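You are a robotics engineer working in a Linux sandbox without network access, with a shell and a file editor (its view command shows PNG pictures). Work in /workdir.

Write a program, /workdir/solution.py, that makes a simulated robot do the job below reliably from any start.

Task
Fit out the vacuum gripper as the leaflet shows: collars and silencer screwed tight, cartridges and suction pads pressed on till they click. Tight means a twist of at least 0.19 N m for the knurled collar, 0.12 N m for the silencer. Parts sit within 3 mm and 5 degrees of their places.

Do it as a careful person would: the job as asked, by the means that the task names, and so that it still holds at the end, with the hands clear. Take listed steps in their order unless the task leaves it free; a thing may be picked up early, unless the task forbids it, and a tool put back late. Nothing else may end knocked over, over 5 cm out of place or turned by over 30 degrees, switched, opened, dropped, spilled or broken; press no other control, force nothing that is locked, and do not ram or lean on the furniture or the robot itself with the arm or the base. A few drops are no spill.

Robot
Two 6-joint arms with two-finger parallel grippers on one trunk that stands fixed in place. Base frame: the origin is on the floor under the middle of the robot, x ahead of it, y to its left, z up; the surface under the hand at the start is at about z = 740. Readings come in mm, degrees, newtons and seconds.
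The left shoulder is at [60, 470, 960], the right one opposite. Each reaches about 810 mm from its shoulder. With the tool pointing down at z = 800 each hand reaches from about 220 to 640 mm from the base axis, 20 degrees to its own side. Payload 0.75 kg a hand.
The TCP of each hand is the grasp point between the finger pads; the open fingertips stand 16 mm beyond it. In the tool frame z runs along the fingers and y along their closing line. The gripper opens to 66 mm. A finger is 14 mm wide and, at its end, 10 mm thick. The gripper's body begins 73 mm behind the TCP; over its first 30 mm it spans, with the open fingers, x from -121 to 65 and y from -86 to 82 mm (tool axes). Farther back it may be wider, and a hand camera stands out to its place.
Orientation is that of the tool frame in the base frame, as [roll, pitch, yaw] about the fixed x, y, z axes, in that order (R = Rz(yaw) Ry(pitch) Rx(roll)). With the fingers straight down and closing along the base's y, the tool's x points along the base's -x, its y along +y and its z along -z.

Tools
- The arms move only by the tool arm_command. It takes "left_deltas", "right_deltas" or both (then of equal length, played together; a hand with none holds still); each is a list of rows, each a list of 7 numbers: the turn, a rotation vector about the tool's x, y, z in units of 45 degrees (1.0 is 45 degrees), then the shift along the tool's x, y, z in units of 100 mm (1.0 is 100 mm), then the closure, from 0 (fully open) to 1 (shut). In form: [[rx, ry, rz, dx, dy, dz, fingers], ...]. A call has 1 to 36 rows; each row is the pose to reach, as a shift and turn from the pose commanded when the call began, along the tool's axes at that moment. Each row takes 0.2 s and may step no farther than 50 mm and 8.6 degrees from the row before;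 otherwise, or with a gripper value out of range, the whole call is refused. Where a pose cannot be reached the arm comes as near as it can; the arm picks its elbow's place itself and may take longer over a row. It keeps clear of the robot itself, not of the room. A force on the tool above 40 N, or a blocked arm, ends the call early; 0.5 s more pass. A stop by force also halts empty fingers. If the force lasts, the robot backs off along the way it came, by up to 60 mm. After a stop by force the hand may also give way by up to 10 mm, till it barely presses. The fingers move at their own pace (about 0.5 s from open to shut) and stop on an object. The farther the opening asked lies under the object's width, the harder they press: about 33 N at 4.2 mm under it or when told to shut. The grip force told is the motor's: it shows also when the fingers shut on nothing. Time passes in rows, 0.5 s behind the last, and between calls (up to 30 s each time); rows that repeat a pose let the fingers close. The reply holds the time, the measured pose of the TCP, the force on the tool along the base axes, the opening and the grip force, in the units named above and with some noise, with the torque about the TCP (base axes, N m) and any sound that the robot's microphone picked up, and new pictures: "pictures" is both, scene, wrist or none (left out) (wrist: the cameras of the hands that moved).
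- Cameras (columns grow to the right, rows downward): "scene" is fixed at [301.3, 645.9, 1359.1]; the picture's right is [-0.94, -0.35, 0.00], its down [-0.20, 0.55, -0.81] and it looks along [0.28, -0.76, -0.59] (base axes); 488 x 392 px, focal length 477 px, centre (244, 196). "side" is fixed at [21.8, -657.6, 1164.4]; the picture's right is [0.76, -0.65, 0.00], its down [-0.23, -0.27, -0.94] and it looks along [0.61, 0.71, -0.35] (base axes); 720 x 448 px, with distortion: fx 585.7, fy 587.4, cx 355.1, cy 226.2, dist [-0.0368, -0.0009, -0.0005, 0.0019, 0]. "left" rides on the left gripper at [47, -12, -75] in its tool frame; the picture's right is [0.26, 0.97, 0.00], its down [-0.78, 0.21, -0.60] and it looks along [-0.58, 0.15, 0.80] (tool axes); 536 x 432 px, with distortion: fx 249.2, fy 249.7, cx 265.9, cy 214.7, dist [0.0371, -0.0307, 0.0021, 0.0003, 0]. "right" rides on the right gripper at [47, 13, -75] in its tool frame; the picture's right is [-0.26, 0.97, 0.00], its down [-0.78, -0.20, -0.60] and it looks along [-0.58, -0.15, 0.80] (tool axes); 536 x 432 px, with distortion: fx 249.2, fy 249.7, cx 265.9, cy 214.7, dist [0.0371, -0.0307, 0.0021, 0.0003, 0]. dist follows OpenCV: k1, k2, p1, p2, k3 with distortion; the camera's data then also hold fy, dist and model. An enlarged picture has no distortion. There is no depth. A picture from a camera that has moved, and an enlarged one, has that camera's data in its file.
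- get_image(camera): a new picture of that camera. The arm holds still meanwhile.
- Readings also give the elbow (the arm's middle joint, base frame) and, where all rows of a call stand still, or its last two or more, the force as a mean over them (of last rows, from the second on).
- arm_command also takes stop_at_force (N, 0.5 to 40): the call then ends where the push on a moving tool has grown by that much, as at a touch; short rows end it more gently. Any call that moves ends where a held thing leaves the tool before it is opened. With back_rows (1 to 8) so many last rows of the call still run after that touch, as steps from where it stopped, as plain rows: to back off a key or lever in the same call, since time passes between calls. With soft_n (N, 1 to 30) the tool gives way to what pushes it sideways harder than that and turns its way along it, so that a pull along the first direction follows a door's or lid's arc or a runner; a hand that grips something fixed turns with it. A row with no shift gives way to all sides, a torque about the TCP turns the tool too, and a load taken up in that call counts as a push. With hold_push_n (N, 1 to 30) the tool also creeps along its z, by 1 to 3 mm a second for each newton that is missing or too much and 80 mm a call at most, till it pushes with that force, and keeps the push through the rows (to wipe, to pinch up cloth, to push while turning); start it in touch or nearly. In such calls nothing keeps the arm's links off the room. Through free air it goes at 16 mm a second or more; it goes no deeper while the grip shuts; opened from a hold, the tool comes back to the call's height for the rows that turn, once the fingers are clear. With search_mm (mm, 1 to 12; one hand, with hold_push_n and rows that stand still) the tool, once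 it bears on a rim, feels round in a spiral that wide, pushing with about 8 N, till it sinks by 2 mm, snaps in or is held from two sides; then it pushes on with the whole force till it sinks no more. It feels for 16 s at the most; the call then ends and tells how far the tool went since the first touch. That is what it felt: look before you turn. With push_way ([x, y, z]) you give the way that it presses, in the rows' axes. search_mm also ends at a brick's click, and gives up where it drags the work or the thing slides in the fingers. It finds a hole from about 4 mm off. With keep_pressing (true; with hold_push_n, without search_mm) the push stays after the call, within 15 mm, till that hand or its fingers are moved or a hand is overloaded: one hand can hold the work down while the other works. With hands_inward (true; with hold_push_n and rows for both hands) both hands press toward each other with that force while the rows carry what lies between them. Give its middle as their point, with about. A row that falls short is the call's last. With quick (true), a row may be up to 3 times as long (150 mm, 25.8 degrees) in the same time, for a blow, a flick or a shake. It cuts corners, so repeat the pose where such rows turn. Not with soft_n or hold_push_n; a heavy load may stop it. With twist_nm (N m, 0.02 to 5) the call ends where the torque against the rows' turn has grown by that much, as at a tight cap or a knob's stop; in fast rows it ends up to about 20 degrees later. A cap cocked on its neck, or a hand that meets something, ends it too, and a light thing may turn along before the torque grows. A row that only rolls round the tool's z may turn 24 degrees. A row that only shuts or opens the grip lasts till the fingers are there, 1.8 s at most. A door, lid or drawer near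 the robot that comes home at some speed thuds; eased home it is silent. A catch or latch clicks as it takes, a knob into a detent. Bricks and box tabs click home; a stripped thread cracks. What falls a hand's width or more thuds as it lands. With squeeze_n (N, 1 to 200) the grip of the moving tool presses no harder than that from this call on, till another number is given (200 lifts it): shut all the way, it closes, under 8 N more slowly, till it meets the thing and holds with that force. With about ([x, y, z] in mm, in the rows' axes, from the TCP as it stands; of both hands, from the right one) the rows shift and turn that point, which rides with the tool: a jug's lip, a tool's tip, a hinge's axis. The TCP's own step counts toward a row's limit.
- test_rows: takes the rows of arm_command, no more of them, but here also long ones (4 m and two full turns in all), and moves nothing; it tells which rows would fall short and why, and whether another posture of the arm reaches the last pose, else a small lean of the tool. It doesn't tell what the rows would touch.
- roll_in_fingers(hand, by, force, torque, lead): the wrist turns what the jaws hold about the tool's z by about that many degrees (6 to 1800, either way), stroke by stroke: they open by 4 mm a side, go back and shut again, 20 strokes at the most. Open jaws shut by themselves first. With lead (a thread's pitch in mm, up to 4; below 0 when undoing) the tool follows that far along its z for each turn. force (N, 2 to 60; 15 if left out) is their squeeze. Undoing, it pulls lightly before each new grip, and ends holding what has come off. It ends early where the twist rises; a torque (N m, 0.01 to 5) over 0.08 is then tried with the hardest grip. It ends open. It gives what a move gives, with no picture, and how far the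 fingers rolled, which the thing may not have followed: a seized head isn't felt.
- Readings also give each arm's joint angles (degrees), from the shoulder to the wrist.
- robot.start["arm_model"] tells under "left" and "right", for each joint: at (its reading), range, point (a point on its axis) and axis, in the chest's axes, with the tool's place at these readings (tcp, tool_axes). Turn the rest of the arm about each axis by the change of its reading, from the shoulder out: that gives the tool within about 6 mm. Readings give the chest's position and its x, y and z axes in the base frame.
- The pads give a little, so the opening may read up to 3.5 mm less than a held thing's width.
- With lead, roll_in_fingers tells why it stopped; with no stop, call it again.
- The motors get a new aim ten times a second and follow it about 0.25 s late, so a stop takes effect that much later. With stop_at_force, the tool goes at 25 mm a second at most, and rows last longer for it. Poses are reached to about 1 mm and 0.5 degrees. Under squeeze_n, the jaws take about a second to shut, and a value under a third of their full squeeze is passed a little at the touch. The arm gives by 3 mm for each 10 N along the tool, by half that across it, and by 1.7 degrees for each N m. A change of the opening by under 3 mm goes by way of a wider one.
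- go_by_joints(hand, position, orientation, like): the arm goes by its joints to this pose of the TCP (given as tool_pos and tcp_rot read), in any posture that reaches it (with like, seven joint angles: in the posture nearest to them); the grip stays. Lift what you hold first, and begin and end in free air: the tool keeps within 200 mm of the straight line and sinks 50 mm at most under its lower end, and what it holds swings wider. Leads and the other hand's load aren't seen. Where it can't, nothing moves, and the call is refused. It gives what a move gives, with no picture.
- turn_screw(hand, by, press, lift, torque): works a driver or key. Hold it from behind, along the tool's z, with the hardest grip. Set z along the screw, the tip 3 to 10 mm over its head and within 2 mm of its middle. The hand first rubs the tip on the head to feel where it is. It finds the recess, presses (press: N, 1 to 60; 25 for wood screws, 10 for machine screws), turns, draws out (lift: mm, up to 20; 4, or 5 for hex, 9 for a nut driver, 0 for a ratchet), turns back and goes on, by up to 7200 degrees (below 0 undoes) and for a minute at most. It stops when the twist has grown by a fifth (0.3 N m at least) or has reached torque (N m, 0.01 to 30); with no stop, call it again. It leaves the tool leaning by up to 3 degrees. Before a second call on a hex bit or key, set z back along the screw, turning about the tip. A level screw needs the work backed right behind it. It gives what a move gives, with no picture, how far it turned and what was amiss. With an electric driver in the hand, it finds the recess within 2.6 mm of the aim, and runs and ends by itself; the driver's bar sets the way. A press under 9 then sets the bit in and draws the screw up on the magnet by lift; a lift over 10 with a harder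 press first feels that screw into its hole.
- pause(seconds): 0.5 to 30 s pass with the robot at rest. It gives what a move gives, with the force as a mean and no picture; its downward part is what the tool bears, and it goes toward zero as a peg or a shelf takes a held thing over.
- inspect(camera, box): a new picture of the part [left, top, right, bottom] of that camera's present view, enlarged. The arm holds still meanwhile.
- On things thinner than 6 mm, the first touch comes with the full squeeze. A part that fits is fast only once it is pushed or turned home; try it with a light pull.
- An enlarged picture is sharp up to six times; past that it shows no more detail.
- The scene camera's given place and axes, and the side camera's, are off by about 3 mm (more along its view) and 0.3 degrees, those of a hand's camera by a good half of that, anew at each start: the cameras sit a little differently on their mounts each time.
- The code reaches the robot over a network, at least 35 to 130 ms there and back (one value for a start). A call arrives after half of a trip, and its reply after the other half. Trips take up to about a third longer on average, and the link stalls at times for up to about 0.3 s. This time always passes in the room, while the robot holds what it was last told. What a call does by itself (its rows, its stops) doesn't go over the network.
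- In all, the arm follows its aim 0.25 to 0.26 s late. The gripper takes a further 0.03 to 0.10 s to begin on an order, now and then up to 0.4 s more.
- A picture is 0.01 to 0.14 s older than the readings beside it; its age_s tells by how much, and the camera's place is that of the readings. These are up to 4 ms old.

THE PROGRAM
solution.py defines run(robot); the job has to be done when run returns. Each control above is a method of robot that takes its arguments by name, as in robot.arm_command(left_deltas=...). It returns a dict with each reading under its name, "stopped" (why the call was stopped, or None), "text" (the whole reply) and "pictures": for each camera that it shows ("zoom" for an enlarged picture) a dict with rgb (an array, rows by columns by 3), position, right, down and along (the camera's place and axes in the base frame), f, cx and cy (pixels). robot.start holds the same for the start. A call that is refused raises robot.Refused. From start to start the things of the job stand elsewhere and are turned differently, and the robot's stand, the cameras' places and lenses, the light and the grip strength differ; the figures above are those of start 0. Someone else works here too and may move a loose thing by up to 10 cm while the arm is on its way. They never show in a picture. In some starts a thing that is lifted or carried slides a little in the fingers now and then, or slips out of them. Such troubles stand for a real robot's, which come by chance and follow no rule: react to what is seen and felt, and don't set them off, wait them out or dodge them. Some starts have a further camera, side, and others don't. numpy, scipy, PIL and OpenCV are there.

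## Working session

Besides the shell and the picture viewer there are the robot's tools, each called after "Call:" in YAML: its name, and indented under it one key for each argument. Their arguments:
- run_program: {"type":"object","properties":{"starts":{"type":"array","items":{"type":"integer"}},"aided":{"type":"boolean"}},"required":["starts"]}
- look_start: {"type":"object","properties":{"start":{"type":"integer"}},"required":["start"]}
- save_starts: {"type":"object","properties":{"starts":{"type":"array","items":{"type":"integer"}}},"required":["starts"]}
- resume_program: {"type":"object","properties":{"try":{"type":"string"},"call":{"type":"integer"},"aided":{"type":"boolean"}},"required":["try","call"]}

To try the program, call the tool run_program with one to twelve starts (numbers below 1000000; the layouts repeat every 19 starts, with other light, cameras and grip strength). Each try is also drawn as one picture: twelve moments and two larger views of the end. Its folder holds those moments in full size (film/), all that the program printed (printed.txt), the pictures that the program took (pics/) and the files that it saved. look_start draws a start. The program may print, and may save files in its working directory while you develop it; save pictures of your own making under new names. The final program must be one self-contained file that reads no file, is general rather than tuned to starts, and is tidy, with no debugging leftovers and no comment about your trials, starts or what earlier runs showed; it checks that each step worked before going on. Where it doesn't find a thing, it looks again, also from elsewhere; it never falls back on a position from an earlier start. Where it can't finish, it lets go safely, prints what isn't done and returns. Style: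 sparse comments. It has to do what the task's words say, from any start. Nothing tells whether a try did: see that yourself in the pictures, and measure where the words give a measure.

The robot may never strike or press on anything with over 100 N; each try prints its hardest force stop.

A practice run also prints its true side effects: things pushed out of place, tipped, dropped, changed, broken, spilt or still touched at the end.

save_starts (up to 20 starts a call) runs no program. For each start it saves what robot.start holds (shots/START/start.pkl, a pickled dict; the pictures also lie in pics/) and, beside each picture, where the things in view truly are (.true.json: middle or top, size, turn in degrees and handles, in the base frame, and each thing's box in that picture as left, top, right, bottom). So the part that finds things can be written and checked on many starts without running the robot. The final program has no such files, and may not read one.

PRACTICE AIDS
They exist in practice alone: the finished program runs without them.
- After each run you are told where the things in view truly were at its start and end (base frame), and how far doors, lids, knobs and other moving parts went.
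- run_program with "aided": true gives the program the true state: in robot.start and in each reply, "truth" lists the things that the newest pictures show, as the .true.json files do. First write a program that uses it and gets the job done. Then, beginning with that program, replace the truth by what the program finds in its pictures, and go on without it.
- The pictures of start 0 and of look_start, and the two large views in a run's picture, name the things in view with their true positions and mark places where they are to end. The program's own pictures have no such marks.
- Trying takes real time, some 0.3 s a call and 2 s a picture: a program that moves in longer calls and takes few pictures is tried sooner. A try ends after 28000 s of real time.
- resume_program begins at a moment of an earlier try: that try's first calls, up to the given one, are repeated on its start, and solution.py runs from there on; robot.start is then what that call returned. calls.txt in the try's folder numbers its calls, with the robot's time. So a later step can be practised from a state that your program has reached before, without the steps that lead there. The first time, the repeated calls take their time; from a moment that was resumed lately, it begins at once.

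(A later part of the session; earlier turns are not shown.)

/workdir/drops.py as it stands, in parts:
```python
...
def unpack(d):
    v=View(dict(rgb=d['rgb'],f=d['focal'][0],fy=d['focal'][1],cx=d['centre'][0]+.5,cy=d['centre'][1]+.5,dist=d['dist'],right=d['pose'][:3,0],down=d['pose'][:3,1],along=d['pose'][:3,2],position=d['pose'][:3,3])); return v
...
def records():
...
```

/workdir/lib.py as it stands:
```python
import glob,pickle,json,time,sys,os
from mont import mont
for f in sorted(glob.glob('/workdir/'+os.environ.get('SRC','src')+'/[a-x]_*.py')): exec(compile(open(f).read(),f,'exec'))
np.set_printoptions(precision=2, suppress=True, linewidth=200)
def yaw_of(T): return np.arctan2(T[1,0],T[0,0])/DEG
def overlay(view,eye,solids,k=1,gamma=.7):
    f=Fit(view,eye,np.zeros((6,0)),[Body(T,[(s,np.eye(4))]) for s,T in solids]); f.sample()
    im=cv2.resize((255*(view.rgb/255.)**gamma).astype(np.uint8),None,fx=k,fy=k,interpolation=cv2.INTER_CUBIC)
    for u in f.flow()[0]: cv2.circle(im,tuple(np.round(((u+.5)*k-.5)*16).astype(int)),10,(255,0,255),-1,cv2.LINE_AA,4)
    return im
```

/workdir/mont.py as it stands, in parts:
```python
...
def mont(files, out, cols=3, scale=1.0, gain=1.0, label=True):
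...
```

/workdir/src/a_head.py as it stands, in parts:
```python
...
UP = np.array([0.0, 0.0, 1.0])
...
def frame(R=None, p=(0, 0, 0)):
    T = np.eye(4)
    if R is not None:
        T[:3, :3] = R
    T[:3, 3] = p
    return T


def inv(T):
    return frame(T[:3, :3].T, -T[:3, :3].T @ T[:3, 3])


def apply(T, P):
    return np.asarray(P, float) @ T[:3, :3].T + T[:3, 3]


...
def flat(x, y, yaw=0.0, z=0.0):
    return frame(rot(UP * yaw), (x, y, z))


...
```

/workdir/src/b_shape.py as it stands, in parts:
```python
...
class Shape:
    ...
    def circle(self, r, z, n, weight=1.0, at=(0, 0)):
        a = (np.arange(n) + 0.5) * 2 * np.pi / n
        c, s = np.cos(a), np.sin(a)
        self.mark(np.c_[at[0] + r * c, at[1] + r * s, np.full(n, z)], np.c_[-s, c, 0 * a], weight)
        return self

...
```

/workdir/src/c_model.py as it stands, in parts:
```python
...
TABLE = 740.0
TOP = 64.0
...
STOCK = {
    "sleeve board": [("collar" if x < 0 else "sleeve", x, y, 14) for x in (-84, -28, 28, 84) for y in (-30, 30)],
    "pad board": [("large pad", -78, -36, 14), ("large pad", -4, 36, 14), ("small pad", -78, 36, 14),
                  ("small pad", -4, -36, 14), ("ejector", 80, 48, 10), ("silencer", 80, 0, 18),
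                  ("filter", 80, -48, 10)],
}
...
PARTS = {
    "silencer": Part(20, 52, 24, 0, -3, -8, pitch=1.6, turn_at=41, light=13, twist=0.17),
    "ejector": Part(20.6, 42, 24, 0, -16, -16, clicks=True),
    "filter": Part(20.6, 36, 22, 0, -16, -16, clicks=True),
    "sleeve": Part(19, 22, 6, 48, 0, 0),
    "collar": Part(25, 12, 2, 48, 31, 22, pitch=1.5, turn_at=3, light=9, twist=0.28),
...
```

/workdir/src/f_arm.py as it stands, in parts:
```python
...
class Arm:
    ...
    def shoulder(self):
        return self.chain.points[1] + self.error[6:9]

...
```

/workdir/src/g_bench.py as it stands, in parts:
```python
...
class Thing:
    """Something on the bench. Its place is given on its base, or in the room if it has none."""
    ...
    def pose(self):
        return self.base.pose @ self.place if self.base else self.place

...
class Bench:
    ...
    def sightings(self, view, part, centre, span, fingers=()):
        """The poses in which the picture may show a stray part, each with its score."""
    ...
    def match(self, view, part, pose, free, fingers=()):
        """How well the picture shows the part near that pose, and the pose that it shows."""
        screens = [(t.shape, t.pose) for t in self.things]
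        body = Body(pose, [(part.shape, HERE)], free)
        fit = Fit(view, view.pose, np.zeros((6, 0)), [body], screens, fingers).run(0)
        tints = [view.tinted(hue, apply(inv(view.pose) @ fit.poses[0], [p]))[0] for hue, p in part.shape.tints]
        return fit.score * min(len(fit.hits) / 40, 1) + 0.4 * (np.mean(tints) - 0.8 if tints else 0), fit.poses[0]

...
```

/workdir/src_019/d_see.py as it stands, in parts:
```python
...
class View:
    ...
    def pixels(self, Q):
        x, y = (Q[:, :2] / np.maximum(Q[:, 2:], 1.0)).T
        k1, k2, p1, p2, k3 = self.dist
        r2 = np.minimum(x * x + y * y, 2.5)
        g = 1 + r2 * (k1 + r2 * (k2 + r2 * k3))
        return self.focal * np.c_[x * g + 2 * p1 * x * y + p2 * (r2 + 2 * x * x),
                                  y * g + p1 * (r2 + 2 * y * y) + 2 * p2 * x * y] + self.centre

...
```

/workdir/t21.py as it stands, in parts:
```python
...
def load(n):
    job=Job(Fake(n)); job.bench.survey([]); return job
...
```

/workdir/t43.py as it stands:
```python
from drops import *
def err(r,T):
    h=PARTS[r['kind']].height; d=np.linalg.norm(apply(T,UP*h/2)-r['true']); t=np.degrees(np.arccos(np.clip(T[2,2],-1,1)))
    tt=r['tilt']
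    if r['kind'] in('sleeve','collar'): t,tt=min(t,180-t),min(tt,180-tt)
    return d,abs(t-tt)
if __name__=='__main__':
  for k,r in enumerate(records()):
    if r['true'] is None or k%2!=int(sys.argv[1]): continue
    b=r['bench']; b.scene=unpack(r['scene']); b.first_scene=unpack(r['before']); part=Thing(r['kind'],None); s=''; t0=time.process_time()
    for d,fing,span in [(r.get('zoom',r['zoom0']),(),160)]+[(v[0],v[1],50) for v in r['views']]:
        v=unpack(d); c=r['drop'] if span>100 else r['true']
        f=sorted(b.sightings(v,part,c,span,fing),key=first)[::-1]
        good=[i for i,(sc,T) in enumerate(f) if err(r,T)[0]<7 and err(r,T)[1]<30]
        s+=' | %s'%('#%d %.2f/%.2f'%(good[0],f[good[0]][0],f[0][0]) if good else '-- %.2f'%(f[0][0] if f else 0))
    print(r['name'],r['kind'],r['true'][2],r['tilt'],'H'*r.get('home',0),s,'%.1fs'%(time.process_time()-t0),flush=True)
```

```bash
cd /workdir; sed -n '20,60p;345,430p' runs/020_start24/out.txt | cut -c1-170
```

```text
#33 t86   grip 0.57 n54 [-0. -0. -0.] [-0.2 -0.4] o 18.5 true silencer [509.0, 20.0, 843.0] d[-1.8 -2.9 -0.4] yaw 115.0 tilt 1
#34 t87   lower 1 calls [-0.   0.2 -0.8] F 0.6
#37 t90   sink 3 calls [-0.4  0.4 -3.7] F 7.4
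#38 t90  look 0.69 n345 [ 0.3 -0.3  0.7] [ 0.  -0.1  0.1] frame 0.69 sleeve board 0.50
#38 t90   grip 0.54 n54 [ 0.1  0.  -0.1] [-0.1 -0.7] o 18.5 true silencer [510.0, 20.0, 827.0] d[-1.6 -3.1 -0. ] yaw 116.0 tilt 0
#38 t90   entered True [ 0.1  0.3 -3. ]
#38 t90   sink 0 calls [0.1 0.3 0. ] F 8.2
#41 t94  look 0.71 n624 [-0.6  1.  -0.2] [ 0.  -0.1  0. ] silencer 0.55 frame 0.72 sleeve board 0.59
#41 t94   gauge 0.66 n81 z-3.9 lean [0. 0.] home -8 true silencer [510.0, 20.0, 827.0] d[-1.4 -3.1  0.9] yaw 116.0 tilt 0
#42 t102 SCREW left
#44 t110  look 0.76 n670 [-0.4  0.6  0.5] [-0.4 -0.4  0.4] silencer 0.61 frame 0.80 pad board 0.58
#46 t112  look 0.77 n609 [-0.3  0.2 -0. ] [-0.  -0.1 -0.1] silencer 0.61 frame 0.81 pad board 0.59
#46 t112   gauge 0.67 n83 z-3.5 lean [-0.1  0.1] home -8 true silencer [510.0, 20.0, 827.0] d[-1.4 -3.1  0.5] yaw 116.0 tilt 0
#50 t117   lower 4 calls [0.5 0.4 2. ] F -0.8
#52 t122   roll 2..140 (0.068,)  tw 0.05 o 18.8 20.8 F 2.9
#60 t133   lower 6 calls [-0.5 -0.8  3.1] F 0.1
#62 t141   roll -140..140 (0.068,)  tw 0.03 o 20.8 20.9 F -0.4
#67 t149 !! None stopped in row 2 (left hand): the arm was blocked (hand on something outside); the commanded pose is now the measured one
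#67 t149 TROUBLE stopped in row 2 (left hand): the arm was blocked (hand on something outside); the commanded pose is now the measured one ['tighten', 'screw', 'lower', '
#70 t152   lift 2 calls [ 1.3 -0.9 37.3] o 32.0
#72 t155 SCREW left
#74 t162  look 0.76 n708 [-0.6 -0.1  0.3] [-0.2 -0.1  0.1] silencer 0.62 frame 0.80 pad board 0.54
#76 t164  look 0.78 n577 [-0.5  0.1 -1. ] [ 0.1  0.  -0. ] silencer 0.63 frame 0.81 pad board 0.59
#76 t164   gauge 0.66 n82 z-5.2 lean [-0.1  0.2] home -8 true silencer [510.0, 20.0, 824.0] d[-1.4 -3.1 -0.8] yaw -57.0 tilt 0
#79 t167   lower 3 calls [0.1 0.2 0.9] F 1.9
#81 t173   roll 2..140 (0.068,)  tw 0.04 o 18.9 21.1 F 3.4
#84 t178   lower 1 calls [-0.7  0.4  1.2] F -2.0
#86 t188   roll -140..140 (0.068,)  tw 0.06 o 20.0 19.0 F 0.5
#90 t194   lower 2 calls [ 0.7 -0.5  0.4] F 1.5
#92 t199   roll -140..-18 (0.068,) STOP tw -0.14 o 20.1 19.4 F 0.4
#95 t202   lower 1 calls [0.2 0.3 0.7] F -0.6
#97 t207   roll -50..-36 (0.17,) STOP tw -0.12 o 20.2 19.8 F -0.3
#100 t210   lower 1 calls [-0.2 -0.9  0.7] F 0.7
#102 t217   roll -50..-7 (0.17,) STOP tw 0.07 o 20.0 18.8 F -0.3
#107 t222   lower 3 calls [ 0.6  0.4 -0.2] F -2.0
#109 t227   roll -50..-30 (0.17,) STOP tw -0.04 o 20.0 19.3 F 1.2
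#111 t229 screwed True tilt 16
#113 t231  look 0.77 n725 [ 0.3  0.7 -0. ] [-0.1 -0.2  0.1] silencer 0.64 frame 0.78 pad board 0.66
#113 t231   gauge 0.69 n82 z-7.6 lean [-0.2  0.2] home -8 true silencer [510.0, 20.0, 822.0] d[-1.3 -3.1 -0.4] yaw 115.0 tilt 0
#113 t231 done True
#113 t231 ===== ejector (0, 44)
#693 t1144 route 0.5s right None
#697 t1162  look 0.70 n581 [-0.1 -1.3 -0.9] [-0.7 -0.   0. ] collar 0.76 frame 0.67 sleeve board 0.68
#697 t1162 PICK right collar [401.6  20.7 740. ] tilt 21 
#699 t1165  look 0.69 n502 [ 0.9 -0.1  0.6] [-0.3  0.1 -0.3] collar 0.70 frame 0.62 sleeve board 0.52
#700 t1166   lower 1 calls [-0.4  0.5  0.8] F 1.5
#703 t1169   lower 3 calls [-0.3 -0.5  1.7] F 1.3
#704 t1170   held o 23.5 [ 0.9 -0.  -0.4]
#708 t1174   lift 4 calls [-0.6 -0.2 22.6] o 23.5
#708 t1174 INSERT collar (50, -88) tilt 21
#710 t1178  look 0.68 n599 [-0.1  2.1  0.7] [ 0.4 -0.3  0.1] sleeve 0.62 frame 0.71 sleeve board 0.76 pad board 0.72
#710 t1178   grip 0.70 n42 [-0.6 -0.1  0.2] [-0.1 -0.5] o 23.5 true knurled  [562.0, -68.0, 897.0] d[-2.2 -2.2  0.1] yaw 29.0 tilt 0
#712 t1181  look 0.65 n514 [ 0.3 -0.4 -0.1] [ 0.2 -0.1 -0.1] sleeve 0.65 frame 0.68 sleeve board 0.76 pad board 0.73
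#712 t1181   grip 0.72 n42 [-0.3 -0.1  0.4] [-0.2 -0.9] o 23.5 true knurled  [559.0, -67.0, 870.0] d[-2.3 -2.8  1.1] yaw 28.0 tilt 1
#714 t1183   lower 2 calls [ 0.2 -0.4  0.9] F 0.8
#717 t1186   sink 3 calls [ 0.2  0.7 -6.7] F 1.8
#717 t1186   entered True [ 0.2  0.7 -6.7]
#721 t1190   sink 4 calls [ 1.7  1.  -1.5] F 6.3
#725 t1194  look 0.62 n485 [-0.1 -0.2  0.3] [-0.  -0.1 -0. ] collar 0.57 frame 0.67 sleeve board 0.72 pad board 0.76
#725 t1194   gauge 0.65 n52 z30.6 lean [-0.1  0.1] home 22 true knurled  [560.0, -68.0, 841.0] d[-2.1 -3.5  0.4] yaw 18.0 tilt 0
#725 t1194 SCREW right
#728 t1198  look 0.63 n530 [-0.1  0.  -0.5] [ 0.  -0.1 -0. ] collar 0.63 frame 0.70 pad board 0.67
#728 t1198   gauge 0.68 n50 z30.2 lean [-0.  0.] home 22 true knurled  [560.0, -68.0, 841.0] d[-2.1 -3.5  0.8] yaw 18.0 tilt 0
#734 t1204   lower 6 calls [-0.3 -0.8 -3.1] F -2.3
#736 t1209   roll -0..139 (0.11200000000000002,)  tw 0.02 o 22.5 23.5 F 3.9
#744 t1220   lower 6 calls [-0.5 -1.9 -3.4] F -4.2
#746 t1226 !! None stopped in row 15 (right hand): the held thing left the tool; the commanded pose is now the measured one
#746 t1226 TROUBLE stopped in row 15 (right hand): the held thing left the tool; the commanded pose is now the measured one ['tighten', 'screw', 'roll', 'play']
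#750 t1231   lift 2 calls [-1.   2.1 39.6] o 0.2
#751 t1232 SCREW right
#754 t1237  look 0.64 n538 [0.  0.  0.4] [-0.1 -0.1 -0. ] collar 0.60 frame 0.71 pad board 0.73
#754 t1237   gauge 0.67 n49 z28.6 lean [-0.   0.1] home 22 true knurled  [560.0, -68.0, 840.0] d[-2.1 -3.5  1.4] yaw 74.0 tilt 0
#757 t1240   lower 3 calls [-0.3 -0.4  1.7] F 0.9
#759 t1245   roll 0..139 (0.11200000000000002,)  tw 0.09 o 23.9 24.5 F 3.6
#762 t1250   lower 1 calls [ 1.  -0.2  1.2] F -0.9
#764 t1259   roll -140..140 (0.11200000000000002,)  tw -0.00 o 25.4 24.6 F -2.9
#767 t1265   lower 1 calls [-0.1  1.2  2.7] F -0.6
#769 t1272   roll -140..139 (0.11200000000000002,)  tw 0.04 o 25.5 24.3 F 0.2
#773 t1278   lower 2 calls [-0.9  0.1  0.1] F -1.6
#775 t1286   roll -140..139 (0.11200000000000002,)  tw 0.09 o 25.6 23.3 F 3.6
#778 t1291   lower 1 calls [0.3 0.6 2.5] F 2.6
#780 t1301   roll -140..140 (0.11200000000000002,)  tw 0.05 o 24.4 24.4 F 3.4
#787 t1311   lower 5 calls [0.  0.4 1.8] F -2.2
#789 t1319   roll -140..139 (0.11200000000000002,)  tw 0.07 o 24.5 21.8 F 0.2
#793 t1325   lower 2 calls [-0.   0.8  0.7] F 1.8
#795 t1335   roll -140..140 (0.11200000000000002,)  tw 0.01 o 25.3 24.2 F 6.1
#799 t1340   lower 2 calls [0.2 1.3 2. ] F 0.1
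#801 t1345   roll -50..-6 (0.28,)  tw 0.10 o 25.1 22.6 F -0.4
#806 t1350   lower 3 calls [ 0.3 -0.8  0.1] F -2.2
#808 t1358   roll -140..100 (0.11200000000000002,) STOP tw 0.08 o 25.6 18.1 F 4.2
#813 t1364   lower 4 calls [-2.4 -0.1 -3.1] F -0.1
#819 t1371   lower 5 calls [-0.6 -0.4 -0.2] F 0.8
#821 t1377   roll -50..-5 (0.28,)  tw -0.09 o 24.2 23.0 F 1.7
#829 t1386   lower 6 calls [-1.3  1.  -1.8] F -1.7
#831 t1391   roll -140..-59 (0.11200000000000002,) STOP tw 0.01 o 24.4 18.3 F 2.5
#836 t1396   lower 4 calls [0.1 2.4 2.2] F 1.2
#839 t1398   lower 2 calls [ 0.  -0.6 -0.3] F -0.7
#841 t1405   roll -50..-5 (0.28,)  tw -0.04 o 24.6 23.1 F 0.2
#847 t1412   lower 4 calls [0.6 0.  2. ] F -1.5
#849 t1414   roll -140..-120 (0.11200000000000002,) STOP tw -0.03 o 24.9 26.0 F 0.6
#853 t1422   roll -50..-5 (0.28,)  tw -0.03 o 24.7 23.1 F 4.3
#858 t1428   lower 3 calls [-0.3  0.2 -0.6] F -0.8
#860 t1436   roll -140..57 (0.11200000000000002,) STOP tw 0.01 o 24.9 24.5 F -1.4
#865 t1441   lower 4 calls [ 1.3 -1.6 -2.1] F 1.9
#869 t1446   lower 3 calls [-0.   0.8  2.7] F 0.9
#871 t1451   roll -50..-6 (0.28,)  tw -0.06 o 24.6 23.4 F 1.2
#874 t1455   lower 1 calls [ 0.  -0.9  1.7] F -2.7
#876 t1459   roll -140..-68 (0.11200000000000002,) STOP tw 0.00 o 25.2 23.6 F 3.0
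#881 t1464   lower 4 calls [-0.6  0.2  1.2] F 1.0
#884 t1471   roll -50..-5 (0.28,)  tw 0.01 o 25.0 23.3 F 0.0
#887 t1475   lower 1 calls [-1.1 -0.2  0.1] F -4.2
#889 t1477   roll -140..-120 (0.11200000000000002,) STOP tw -0.03 o 25.0 24.8 F 0.0
#891 t1479   lower 1 calls [ 1.8 -0.8  1.3] F -1.5
#895 t1484   lower 3 calls [ 0.5  1.1 -0.3] F -0.5
#897 t1489   roll -50..-5 (0.28,)  tw 0.03 o 25.1 23.7 F 2.7
#905 t1498   lower 6 calls [-0.1 -1.3 -3.5] F 0.1
#907 t1502   roll -140..-68 (0.11200000000000002,) STOP tw 0.01 o 24.8 24.7 F 0.5
#911 t1507   lower 3 calls [-0.6  1.9 -0.9] F 0.4
#914 t1510   lower 2 calls [0.3 0.2 1.9] F -0.1
#916 t1516   roll -50..-5 (0.28,)  tw -0.02 o 25.0 23.8 F -0.3
#920 t1521   roll -140..-113 (0.11200000000000002,) STOP tw -0.07 o 25.2 22.9 F 1.3
#925 t1526   lower 4 calls [-0.4  1.3  1.3] F 0.2
#929 t1531   lower 3 calls [-0.2 -1.1 -0.1] F -1.2
#931 t1536   roll -50..-5 (0.28,)  tw 0.11 o 25.1 13.6 F -2.7
#933 t1538   lower 1 calls [-0.6 -0.8  1.6] F -2.0
#937 t1544   lower 3 calls [-0.1  0.6  0.4] F -0.1
#939 t1548   roll -140..-72 (0.11200000000000002,) STOP tw -0.00 o 25.1 23.4 F -0.2
```

```bash
cd /workdir; cat t42.py mont.py; ls v | tail -20; python3 - <<'E'
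from drops import *
for r in records(): print(r['name'],r['kind'],None if r['true'] is None else (r['true'].round(),r['tilt'],'H'*r.get('home',0),'d%.0f'%np.linalg.norm((r['true']-r['drop'])[:2])),[v[2] for v in r['views']],sep=' ',end=' ;; ')
E
```

```text
from drops import *
ims=[]
for r in records():
    if r['true'] is not None and r['tilt']>10 and r['kind'] in sys.argv[1].split(','):
        print(r['name'],r['kind'],r['true'],r['tilt'],r['yaw'],[v[2] for v in r['views']])
        for d in [r.get('zoom',r['zoom0'])]+[v[0] for v in r['views']]:
            v=unpack(d); u=v.pixels(apply(inv(v.pose),[r['true']]))[0]
            ims.append(cv2.resize(cv2.getRectSubPix(v.rgb,(110,110),tuple(map(float,u))),None,fx=1.6,fy=1.6,interpolation=cv2.INTER_CUBIC))
mont(ims,'v/drops.png',8,label=False)
import sys, numpy as np
from PIL import Image, ImageDraw
def mont(files, out, cols=3, scale=1.0, gain=1.0, label=True):
    ims=[Image.open(f).convert('RGB') if isinstance(f,str) else Image.fromarray(f) for f in files]
    ims=[im.resize((int(im.width*scale),int(im.height*scale)),Image.LANCZOS) for im in ims]
    w=max(i.width for i in ims); h=max(i.height for i in ims)
    rows=(len(ims)+cols-1)//cols
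    M=Image.new('RGB',(w*cols,h*rows))
    for k,im in enumerate(ims):
        if gain!=1.0:
            im=Image.fromarray(np.clip(np.asarray(im)*gain,0,255).astype(np.uint8))
        if label:
            d=ImageDraw.Draw(im); d.text((3,3),files[k].split('/')[-1] if isinstance(files[k],str) else str(k),fill=(255,255,0))
        M.paste(im,((k%cols)*w,(k//cols)*h))
    M.save(out)
if __name__=='__main__':
    out=sys.argv[1]; cols=int(sys.argv[2]); scale=float(sys.argv[3]); gain=float(sys.argv[4])
    mont(sys.argv[5:],out,cols,scale,gain)
a.jpg
a.png
b.png
drops.png
g_017_start2.pkl
g_017_start5.pkl
g_017_start6.pkl
g_017_start9.pkl
m.png
100.0 small pad (array([ 476., -115.,  758.]), 0, '', 'd1') [True, True, True] ;; 100.1 silencer (array([ 580., -120.,  750.]), 91, '', 'd41') [True, True, True] ;; 100.2 collar (array([404., 172., 760.]), 0, 'H', 'd3') [True, True, True] ;; 100.3 sleeve (array([528., 142., 765.]), 0, '', 'd0') [True, True, True] ;; 100.4 filter (array([ 617., -217.,  764.]), 90, '', 'd8') [True, True, True] ;; 100.5 large pad (array([ 533., -116.,  758.]), 0, '', 'd1') [True, True, True] ;; 100.6 ejector (array([660.,  54., 750.]), 90, '', 'd125') [True, True, True] ;; 101.0 filter (array([604., -52., 751.]), 90, '', 'd145') [True, True, True] ;; 101.1 silencer (array([ 536., -197.,  780.]), 0, '', 'd2') [True, True, True] ;; 101.2 ejector (array([ 589., -231.,  771.]), 2, 'H', 'd2') [True, True, True] ;; 101.3 sleeve (array([589., 173., 765.]), 0, 'H', 'd0') [True, True, True] ;; 101.4 small pad (array([ 456., -193.,  768.]), 86, '', 'd22') [True, True, True] ;; 101.5 large pad None [True, True, True] ;; 101.6 collar (array([361.,   3., 746.]), 0, '', 'd109') [True, True, True] ;; 102.0 silencer (array([ 519., -203.,  784.]), 0, 'H', 'd2') [True, True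, True] ;; 102.1 collar (array([ 227., -110.,  752.]), 90, '', 'd163') [True, True, True] ;; 102.2 ejector (array([463., -64., 751.]), 90, '', 'd41') [True, True, True] ;; 102.3 large pad (array([ 353., -167.,  762.]), 92, '', 'd18') [True, True, True] ;; 102.4 filter (array([ 535., -248.,  768.]), 0, 'H', 'd3') [True, True, True] ;; 102.5 sleeve (array([516., 206., 749.]), 90, '', 'd245') [True, True, True] ;; 102.6 small pad None [False, False, False] ;; 103.0 large pad (array([ 438., -293.,  772.]), 0, 'H', 'd2') [True, True, True] ;; 103.1 filter (array([ 605., -229.,  777.]), 91, '', 'd28') [True, True, True] ;; 103.2 small pad (array([ 521., -202.,  772.]), 0, '', 'd2') [True, True, True] ;; 103.3 silencer (array([ 566., -191.,  784.]), 0, 'H', 'd2') [True, True, True] ;; 103.4 sleeve (array([541., 181., 765.]), 0, '', 'd1') [True, True, True] ;; 103.5 collar (array([410.,  56., 752.]), 90, '', 'd30') [True, True, True] ;; 103.6 ejector (array([ 491., -113.,  751.]), 90, '', 'd57') [True, True, True] ;; 104.0 sleeve (array([526., 256., 763.]), 90, '', 'd24') [True, True, True] ;; 104.1 silencer (array([ 599., -202.,  784.]), 0, 'H', 'd0') [True, True, True] ;; 104.2 small pad (array([441., -74., 758.]), 180, '', 'd92') [True, True, True] ;; 104.3 ejector (array([658., 143., 751.]), 90, '', 'd225') [True, True, True] ;; 104.4 large pad (array([710.,  51., 759.]), 33, '', 'd275') [True, True, True] ;; 104.5 collar (array([414., 289., 764.]), 23, '', 'd11') [True, True, True] ;; 104.6 filter (array([ 596., -263.,  768.]), 0, 'H', 'd16') [True, True, True] ;; 105.0 silencer (array([551., -98., 750.]), 91, '', 'd33') [True, True, True] ;; 105.1 large pad (array([395., -11., 758.]), 0, '', 'd1') [True, True, True] ;; 105.2 sleeve (array([631., 193., 763.]), 90, '', 'd26')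 [True, True, True] ;; 105.3 filter (array([ 603., -291.,  768.]), 0, 'H', 'd3') [True, True, True] ;; 105.4 small pad (array([ 449., -126.,  758.]), 0, '', 'd1') [True, True, True] ;; 105.5 ejector (array([ 601., -196.,  771.]), 3, 'H', 'd2') [True, True, True] ;; 105.6 collar None [False, False, False] ;; 106.0 sleeve (array([503.,  34., 815.]), 0, '', 'd2') [True, True, True] ;; 106.1 large pad (array([399.,  44., 758.]), 180, '', 'd96') [True, True, True] ;; 106.2 small pad (array([ 451., -124.,  772.]), 0, 'H', 'd3') [True, True, True] ;; 106.3 collar (array([434.,  51., 746.]), 0, '', 'd0') [True, True, True] ;; 106.4 silencer (array([ 599., -185.,  784.]), 0, 'H', 'd4') [True, True, True] ;; 106.5 ejector (array([ 607., -138.,  771.]), 3, 'H', 'd3') [True, True, True] ;; 106.6 filter (array([ 524., -118.,  772.]), 0, '', 'd2') [True, True, True] ;; 107.0 sleeve (array([471., 242., 765.]), 0, 'H', 'd1') [True, True, True] ;; 107.1 silencer (array([454.,  -1., 750.]), 91, '', 'd18') [True, True, True] ;; 107.2 large pad (array([379., -15., 758.]), 0, '', 'd1') [True, True, True] ;; 107.3 filter (array([ 559., -207.,  768.]), 0, 'H', 'd4') [True, True, True] ;; 107.4 collar (array([375., 245., 760.]), 0, '', 'd1') [True, True, True] ;; 107.5 small pad (array([405., -38., 758.]), 1, '', 'd1') [True, True, True] ;; 107.6 ejector (array([532.,  -2., 751.]), 90, '', 'd36') [True, True, True] ;; 108.0 large pad None [False, False, False] ;; 108.1 sleeve (array([555., 259., 765.]), 0, 'H', 'd2') [True, True, True] ;; 108.2 small pad (array([ 566., -207.,  772.]), 0, '', 'd2') [True, True, True] ;; 108.3 collar (array([435., -31., 746.]), 0, '', 'd122') [True, True, True] ;; 108.4 silencer (array([ 673., -205.,  776.]), 90, '', 'd18') [True, True, True] ;; 108.5 ejector (array([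 485., -161.,  756.]), 109, '', 'd135') [True, True, True] ;; 110.0 sleeve (array([399.,  87., 765.]), 0, 'H', 'd1') [True, True, True] ;; 110.1 large pad (array([ 635., -237.,  758.]), 180, '', 'd276') [True, True, True] ;; 110.2 collar (array([351., -37., 746.]), 0, '', 'd66') [True, True, True] ;; 110.3 filter (array([ 392., -369.,  765.]), 90, '', 'd130') [True, True, True] ;; 110.4 small pad (array([ 326., -266.,  758.]), 0, '', 'd2') [True, True, True] ;; 110.5 silencer (array([ 375., -154.,  830.]), 0, '', 'd2') [True, True, True] ;; 111.0 silencer None [True, True, True] ;; 111.1 ejector (array([ 603., -132.,  771.]), 3, 'H', 'd2') [True, True, True] ;; 111.2 large pad None [True, True, True] ;; 111.3 filter (array([ 516., -150.,  772.]), 0, '', 'd5') [True, True, True] ;; 111.4 collar (array([400., 259., 760.]), 0, 'H', 'd2') [True, True, True] ;; 111.5 small pad (array([ 490., -167.,  772.]), 0, 'H', 'd4') [True, True, True] ;; 111.6 sleeve (array([555., 225., 765.]), 0, '', 'd1') [True, True, True] ;; 115.0 large pad (array([611.,  13., 759.]), 85, '', 'd173') [True, True, True] ;; 115.1 sleeve (array([289., -71., 749.]), 90, '', 'd95') [True, True, True] ;; 115.2 silencer (array([531., -80., 780.]), 0, '', 'd4') [True, True, True] ;; 115.3 collar (array([406.,  23., 810.]), 0, '', 'd2') [True, True, True] ;; 115.4 filter (array([428., -36., 822.]), 0, '', 'd4') [True, True, True] ;; 115.5 ejector (array([575., -76., 771.]), 3, 'H', 'd3') [True, True, True] ;; 115.6 small pad (array([ 508., -174.,  772.]), 0, 'H', 'd2') [True, True, True] ;; 
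```

```bash
cd /workdir; cat > t44.py <<'E'
from drops import *
ims=[]
for r in records():
    if r['name'] in sys.argv[1].split(','):
        for d in [v[0] for v in r['views']]:
            v=unpack(d); u=v.pixels(apply(inv(v.pose),[r['true']]))[0]
            ims.append(cv2.resize(cv2.getRectSubPix(v.rgb,(200,160),tuple(map(float,u))),None,fx=2,fy=2,interpolation=cv2.INTER_CUBIC))
mont(ims,'v/drops.png',3,label=False,gain=1.3)
E
python3 t44.py 104.0,104.5,101.4,108.4
```

```text
(no output)
```

View /workdir/v/drops.png

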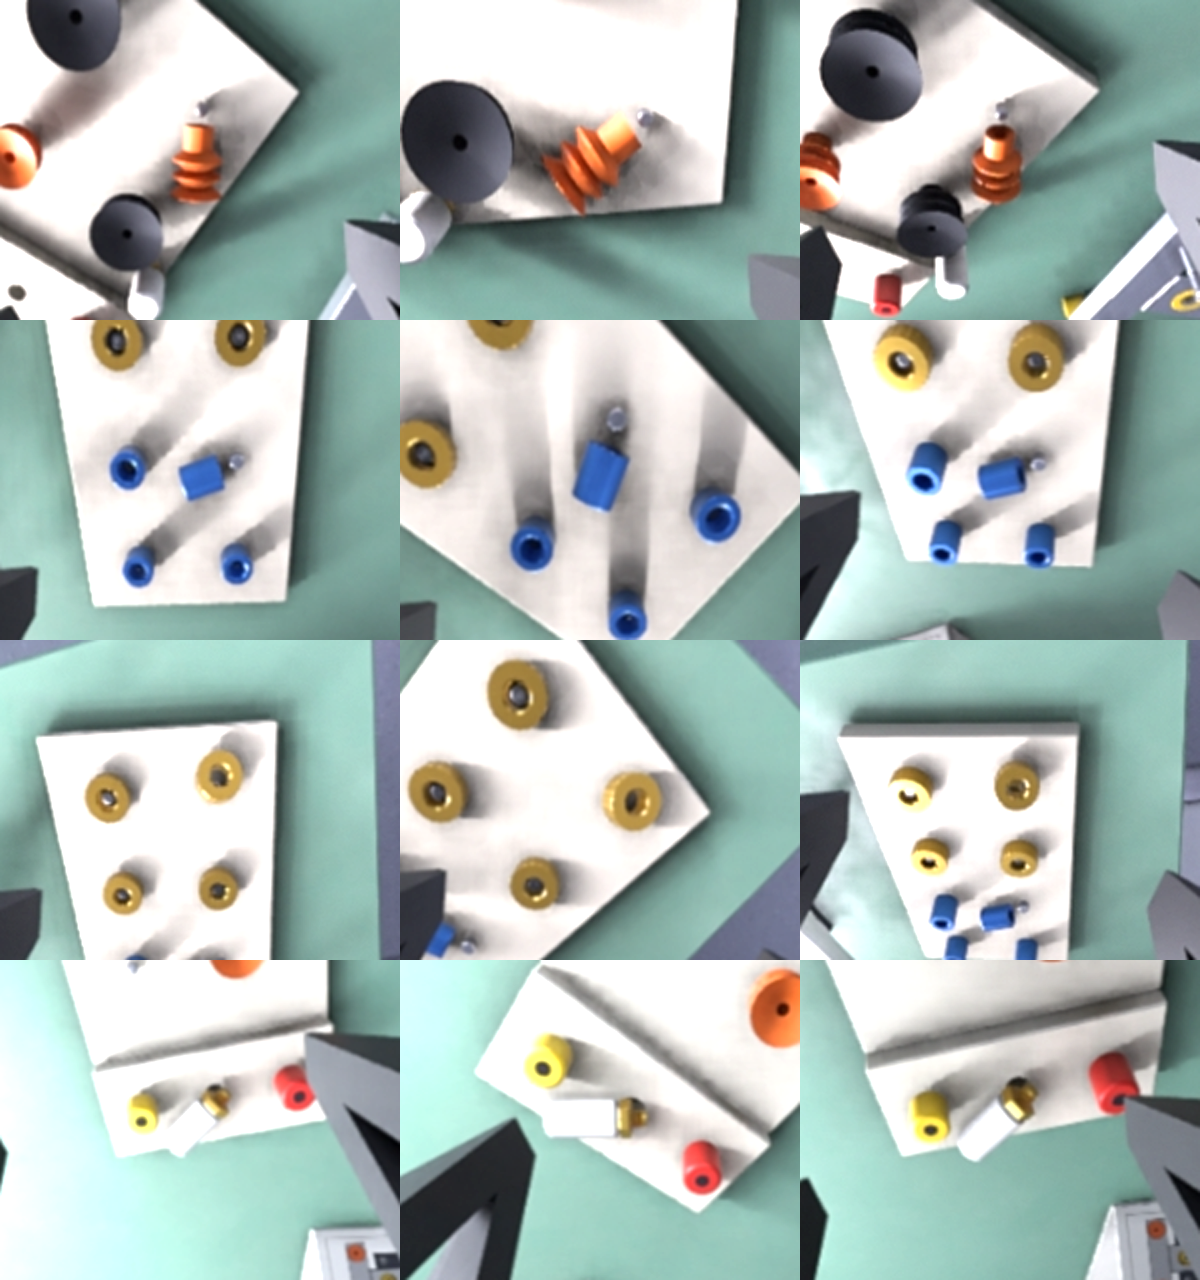

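```bash
cd /workdir; cp -r src src_020; cat > t45.py <<'E'
from t43 import *
def places(b,kind,at):
    spec=PARTS[kind]
    return [bb.pose@flat(x,y,0,z) for bb in b.boards for k,x,y,z in STOCK[bb.kind] if k==kind]+[b.frame.pose@flat(*at,0,TOP+spec.rest)]
out=[]
for k,r in enumerate(records()):
    if r['true'] is None or k%2!=int(sys.argv[1]): continue
    b=r['bench']; b.scene=unpack(r['scene']); b.first_scene=unpack(r['before']); part=Thing(r['kind'],None)
    V=[(unpack(r.get('zoom',r['zoom0'])),())]+[(unpack(v[0]),v[1]) for v in r['views']]
    pool=[]
    for i,(v,f) in enumerate(V):
        pool+=[(T,i) for sc,T in sorted(b.sightings(v,part,r['true'] if i else r['drop'],60 if i else 160,f),key=first)[::-1][:5]]
    known=[apply(t.pose,UP*PARTS[t.kind].height/2) for t in b.things if t.kind in PARTS]
    pool+=[(T,-1) for T in places(b,r['kind'],r['seat']) if min(np.linalg.norm(apply(T,UP*PARTS[r['kind']].height/2)-p) for p in known)>10]
    out.append((r['name'],pool))
pickle.dump(out,open('v/pool%s.pkl'%sys.argv[1],'wb'))
E
(python3 t45.py 0 & python3 t45.py 1; wait)
cat > t46.py <<'E'
from t43 import *
pools=dict(pickle.load(open('v/pool0.pkl','rb'))+pickle.load(open('v/pool1.pkl','rb')))
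for k,r in enumerate(records()):
    if r['true'] is None or k%2!=int(sys.argv[1]): continue
    b=r['bench']; b.scene=unpack(r['scene']); b.first_scene=unpack(r['before']); part=Thing(r['kind'],None)
    V=[(unpack(v[0]),v[1]) for v in r['views']]
    rows=[]
    for T,src in pools[r['name']]:
        sc=[b.match(v,part,T,np.eye(6)[:,:3]*2,f)[0] for v,f in V]
        d,a=err(r,T); rows.append((np.mean(sc),d<7 and a<30,src,np.round(sc,2),d,a))
    g=max([x for x in rows if x[1]],key=first,default=None); w=max([x for x in rows if not x[1]],key=first,default=None)
    f=lambda x:'--' if x is None else '%.2f s%d %s d%.0f a%.0f'%(x[0],x[2],x[3],x[4],x[5])
    print('!!' if g is None or w is not None and w[0]>g[0]-0.05 else '  ',r['name'],r['kind'][:7],int(r['true'][2]),r['tilt'],'|',f(g),'|',f(w),flush=True)
E
(python3 t46.py 0 > o1.txt & python3 t46.py 1 > o2.txt; wait); cat o1.txt o2.txt | sort -k3,3 -s | cut -c1-130
```

```text
   101.6 collar 746 0 | 0.83 s3 [0.86 0.69 0.96] d0 a0 | 0.57 s3 [0.58 0.53 0.61] d9 a90
   106.3 collar 746 0 | 0.73 s1 [0.8  0.66 0.74] d2 a0 | 0.51 s2 [0.53 0.5  0.49] d8 a90
   108.3 collar 746 0 | 0.79 s3 [0.85 0.64 0.88] d1 a0 | 0.60 s0 [0.8  0.5  0.49] d99 a0
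   115.1 sleeve 749 90 | 0.78 s0 [0.85 0.77 0.73] d2 a0 | 0.46 s2 [0.46 0.51 0.43] d5 a90
   102.5 sleeve 749 90 | 0.75 s2 [0.73 0.76 0.78] d2 a0 | 0.45 s3 [0.44 0.38 0.52] d7 a90
   100.1 silence 750 91 | 0.73 s0 [0.73 0.73 0.73] d2 a1 | 0.62 s0 [0.61 0.62 0.64] d14 a1
   105.0 silence 750 91 | 0.66 s2 [0.65 0.71 0.63] d2 a1 | 0.58 s0 [0.54 0.6  0.59] d14 a1
   102.2 ejector 751 90 | 0.82 s1 [0.86 0.83 0.78] d2 a0 | 0.73 s2 [0.72 0.76 0.71] d15 a0
   101.0 filter 751 90 | 0.64 s0 [0.86 0.84 0.23] d1 a0 | 0.44 s0 [ 0.52  0.82 -0.03] d14 a0
   103.6 ejector 751 90 | 0.84 s2 [0.88 0.83 0.79] d1 a0 | 0.72 s0 [0.81 0.64 0.71] d15 a0
   104.3 ejector 751 90 | 0.80 s1 [0.83 0.76 0.8 ] d1 a0 | 0.72 s1 [0.73 0.73 0.72] d16 a0
   107.6 ejector 751 90 | 0.75 s1 [0.71 0.87 0.66] d2 a0 | 0.47 s0 [0.72 0.02 0.67] d14 a0
   103.5 collar 752 90 | 0.69 s3 [0.79 0.64 0.64] d2 a0 | 0.35 s3 [0.33 0.34 0.37] d9 a90
   102.1 collar 752 90 | 0.81 s1 [0.8  0.8  0.81] d3 a0 | 0.51 s2 [0.48 0.51 0.53] d7 a0
   108.5 ejector 756 109 | 0.69 s1 [0.75 0.75 0.56] d6 a19 | 0.59 s2 [0.63 0.63 0.52] d16 a19
   111.4 collar 760 0 | 0.81 s-1 [0.8  0.7  0.93] d1 a0 | 0.70 s2 [0.66 0.57 0.87] d52 a0
   107.4 collar 760 0 | 0.79 s1 [0.82 0.72 0.84] d1 a0 | 0.62 s1 [0.56 0.49 0.82] d44 a0
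   104.0 sleeve 763 90 | 0.84 s3 [0.9  0.78 0.83] d2 a0 | 0.48 s2 [0.31 0.52 0.6 ] d49 a90
   105.2 sleeve 763 90 | 0.77 s2 [0.81 0.8  0.7 ] d1 a0 | 0.53 s2 [0.6  0.51 0.48] d8 a90
   101.3 sleeve 765 0 | 0.81 s-1 [0.79 0.86 0.78] d0 a0 | 0.63 s1 [0.55 0.62 0.74] d8 a0
   110.0 sleeve 765 0 | 0.84 s2 [0.88 0.84 0.8 ] d2 a0 | 0.77 s1 [0.66 0.81 0.83] d51 a0
   100.3 sleeve 765 0 | 0.75 s2 [0.8  0.73 0.74] d1 a0 | 0.51 s3 [0.42 0.57 0.55] d5 a90
   103.4 sleeve 765 0 | 0.73 s0 [0.86 0.61 0.73] d1 a0 | 0.61 s1 [0.56 0.56 0.72] d8 a0
   107.0 sleeve 765 0 | 0.78 s0 [0.77 0.82 0.77] d1 a0 | 0.62 s1 [0.59 0.65 0.61] d48 a0
   108.1 sleeve 765 0 | 0.76 s3 [0.87 0.7  0.72] d2 a0 | 0.56 s1 [0.6  0.63 0.45] d4 a90
   110.3 filter 765 90 | 0.75 s0 [0.7  0.7  0.85] d2 a0 | 0.65 s3 [0.67 0.54 0.72] d13 a0
   102.4 filter 768 0 | 0.76 s-1 [0.71 0.8  0.76] d3 a0 | 0.63 s3 [0.71 0.63 0.56] d17 a180
   105.3 filter 768 0 | 0.79 s-1 [0.73 0.8  0.83] d2 a0 | 0.68 s0 [0.69 0.78 0.57] d16 a180
   107.3 filter 768 0 | 0.76 s-1 [0.72 0.84 0.73] d1 a0 | 0.62 s1 [0.65 0.63 0.58] d18 a180
   105.5 ejector 771 3 | 0.86 s-1 [0.83 0.85 0.89] d2 a3 | 0.73 s3 [0.79 0.76 0.63] d16 a177
   101.2 ejector 771 2 | 0.75 s-1 [0.78 0.67 0.79] d1 a2 | 0.64 s3 [0.68 0.57 0.66] d16 a178
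   106.5 ejector 771 3 | 0.76 s-1 [0.78 0.7  0.8 ] d3 a3 | 0.59 s1 [0.68 0.51 0.58] d16 a177
   111.1 ejector 771 3 | 0.67 s-1 [0.72 0.54 0.76] d2 a3 | 0.59 s1 [0.59 0.62 0.56] d17 a3
   106.6 filter 772 0 | 0.81 s0 [0.74 0.8  0.88] d2 a0 | 0.69 s1 [0.65 0.8  0.63] d7 a180
   111.3 filter 772 0 | 0.86 s1 [0.83 0.85 0.89] d3 a0 | 0.57 s1 [0.67 0.74 0.3 ] d8 a180
   115.2 silence 780 0 | 0.67 s3 [0.63 0.7  0.69] d1 a0 | 0.60 s3 [0.65 0.53 0.61] d9 a180
   106.0 sleeve 815 0 | 0.68 s0 [0.71 0.6  0.72] d0 a0 | 0.56 s2 [0.64 0.38 0.67] d8 a0
   115.4 filter 822 0 | 0.80 s3 [0.79 0.72 0.88] d0 a0 | 0.51 s3 [0.66 0.4  0.48] d3 a180
   110.5 silence 830 0 | 0.68 s2 [0.71 0.67 0.65] d1 a0 | 0.58 s2 [0.66 0.55 0.54] d3 a180
!! 100.2 collar 760 0 | 0.72 s-1 [0.76 0.53 0.87] d1 a0 | 0.80 s1 [0.78 0.79 0.84] d52 a0
!! 110.2 collar 746 0 | -- | 0.36 s3 [0.48 0.55 0.05] d51 a0
!! 115.3 collar 810 0 | 0.46 s1 [0.64 0.44 0.29] d0 a0 | 0.47 s2 [0.46 0.56 0.4 ] d11 a90
!! 104.5 collar 764 23 | -- | 0.68 s2 [0.79 0.63 0.63] d17 a23
!! 100.6 ejector 750 90 | 0.38 s3 [ 0.69 -0.32  0.76] d1 a0 | 0.46 s2 [0.51 0.45 0.42] d71 a90
!! 115.5 ejector 771 3 | 0.42 s-1 [ 0.76 -0.32  0.82] d1 a3 | 0.55 s3 [0.68 0.29 0.68] d16 a177
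!! 100.4 filter 764 90 | 0.59 s3 [0.61 0.56 0.59] d2 a0 | 0.61 s0 [0.59 0.51 0.72] d16 a0
!! 103.1 filter 777 91 | 0.64 s1 [0.56 0.64 0.71] d1 a1 | 0.65 s1 [0.68 0.59 0.67] d11 a1
!! 104.6 filter 768 0 | -- | 0.78 s-1 [0.8  0.75 0.78] d16 a0
!! 104.4 large p 759 33 | -- | 0.30 s1 [0.46 0.   0.43] d26 a57
   100.0 small p 758 0 | 0.88 s3 [0.9  0.91 0.83] d1 a0 | 0.43 s0 [0.43 0.41 0.44] d6 a180
   104.2 small p 758 180 | 0.84 s3 [0.86 0.86 0.81] d1 a0 | 0.63 s0 [0.74 0.63 0.52] d3 a180
   105.1 large p 758 0 | 0.79 s3 [0.79 0.82 0.78] d1 a0 | 0.34 s0 [0.37 0.35 0.32] d106 a180
   108.2 small p 772 0 | 0.86 s2 [0.93 0.85 0.82] d1 a0 | 0.45 s2 [0.49 0.37 0.5 ] d5 a180
   100.5 large p 758 0 | 0.72 s2 [0.67 0.74 0.76] d0 a0 | 0.33 s0 [0.4  0.26 0.31] d134 a180
   101.4 small p 768 86 | 0.75 s1 [0.76 0.72 0.76] d1 a4 | 0.59 s3 [0.6  0.5  0.66] d16 a4
   102.3 large p 762 92 | 0.65 s2 [0.65 0.62 0.68] d3 a2 | 0.43 s3 [0.44 0.41 0.44] d14 a2
   103.0 large p 772 0 | 0.85 s3 [0.84 0.89 0.83] d6 a0 | 0.34 s1 [0.35 0.29 0.38] d4 a90
   103.2 small p 772 0 | 0.89 s3 [0.94 0.9  0.81] d6 a0 | 0.48 s0 [0.52 0.41 0.51] d3 a180
   105.4 small p 758 0 | 0.94 s3 [0.96 0.96 0.9 ] d1 a0 | 0.47 s3 [0.47 0.4  0.53] d11 a180
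   106.1 large p 758 180 | 0.63 s1 [0.6  0.59 0.71] d2 a0 | 0.49 s2 [0.57 0.41 0.5 ] d5 a180
   107.2 large p 758 0 | 0.76 s2 [0.79 0.72 0.76] d1 a0 | 0.32 s0 [0.37 0.37 0.21] d75 a90
   110.1 large p 758 180 | 0.56 s1 [0.53 0.58 0.57] d2 a0 | 0.48 s1 [0.57 0.46 0.43] d12 a180
   111.5 small p 772 0 | 0.86 s1 [0.87 0.9  0.79] d3 a0 | 0.46 s0 [0.51 0.46 0.43] d6 a180
   115.0 large p 759 85 | 0.52 s1 [0.79 0.   0.76] d2 a5 | 0.33 s1 [0.5  0.   0.48] d14 a85
   115.6 small p 772 0 | 0.87 s2 [0.93 0.84 0.84] d2 a0 | 0.47 s2 [0.51 0.43 0.47] d5 a180
!! 101.1 silence 780 0 | 0.60 s2 [0.65 0.59 0.57] d2 a0 | 0.70 s0 [0.75 0.59 0.75] d169 a90
!! 102.0 silence 784 0 | 0.58 s-1 [0.54 0.58 0.61] d4 a0 | 0.62 s1 [0.63 0.58 0.66] d8 a180
!! 103.3 silence 784 0 | 0.64 s-1 [0.62 0.59 0.71] d2 a0 | 0.66 s2 [0.64 0.6  0.74] d8 a180
!! 106.4 silence 784 0 | 0.49 s-1 [0.42 0.42 0.62] d3 a0 | 0.54 s3 [0.63 0.43 0.56] d48 a180
!! 107.1 silence 750 91 | 0.41 s2 [0.5  0.44 0.31] d3 a1 | 0.47 s0 [0.8 0.6 0. ] d13 a1
!! 108.4 silence 776 90 | 0.61 s3 [0.63 0.58 0.61] d2 a0 | 0.57 s2 [0.54 0.58 0.6 ] d15 a0
!! 104.1 silence 784 0 | 0.56 s-1 [0.4  0.62 0.67] d1 a0 | 0.62 s2 [0.49 0.66 0.7 ] d8 a180
!! 111.6 sleeve 765 0 | 0.78 s3 [0.81 0.73 0.81] d1 a0 | 0.73 s2 [0.71 0.6  0.89] d49 a0
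!! 106.2 small p 772 0 | 0.85 s2 [0.83 0.89 0.83] d2 a0 | 0.85 s3 [0.85 0.88 0.83] d10 a0
!! 107.5 small p 758 1 | 0.88 s2 [0.84 0.93 0.85] d0 a1 | 0.86 s3 [0.84 0.92 0.83] d7 a1
!! 110.4 small p 758 0 | 0.82 s2 [0.83 0.87 0.75] d1 a0 | 0.80 s3 [0.81 0.85 0.73] d8 a0
```

```bash
cd /workdir; sed -i 's/(200,160)/(100,80)/; s/fx=2,fy=2/fx=2,fy=2/; s/,3,label/,6,label/' t44.py; python3 t44.py 100.4,103.1,102.2,100.6,104.6,107.1,110.2,115.3,110.1,102.3
```

```text
(no output)
```

View /workdir/v/drops.png

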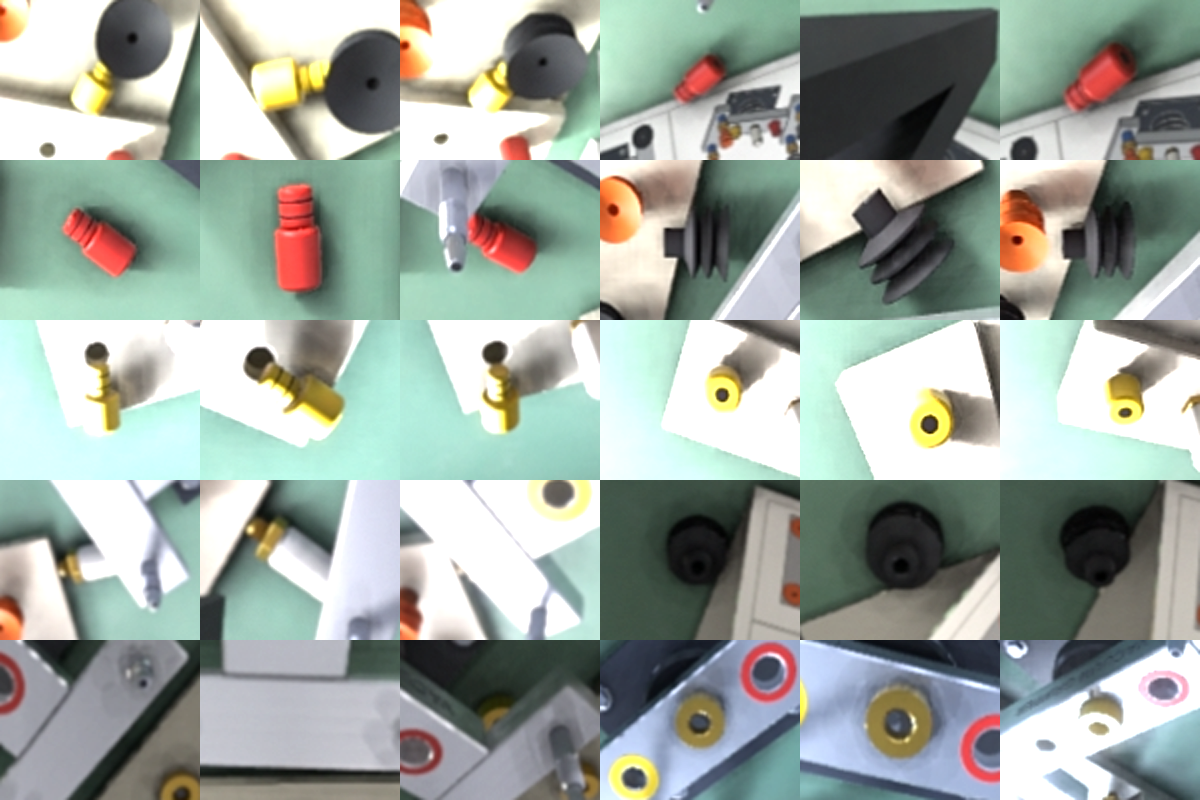

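```bash
cd /workdir; cat > t47.py <<'E'
from t21 import *
ims=[]
for n in map(int,sys.argv[1:]):
    job=load(n); b=job.bench; v=b.scene
    # top view
    xs,ys=np.meshgrid(np.arange(900,100,-2.5),np.arange(600,-600,-2.5),indexing='ij')
    at=v.pixels(apply(inv(v.pose),np.c_[xs.ravel(),ys.ravel(),np.full(xs.size,TABLE)])).astype(np.float32).reshape(*xs.shape,2)
    im=cv2.remap(v.rgb,at,None,cv2.INTER_LINEAR); im=(255*(im/255.)**.7).astype(np.uint8)
    for h in job.hands:
        c=(int((600-h.shoulder[1])/2.5),int((900-h.shoulder[0])/2.5))
        for r in (400,570): cv2.circle(im,c,int(r/2.5),(255,0,255),1)
    ims.append(im)
mont(ims,'v/a.png',3)
E
python3 t47.py 0 1 4 7 12 15 16 17 9
```

```text
(no output)
```

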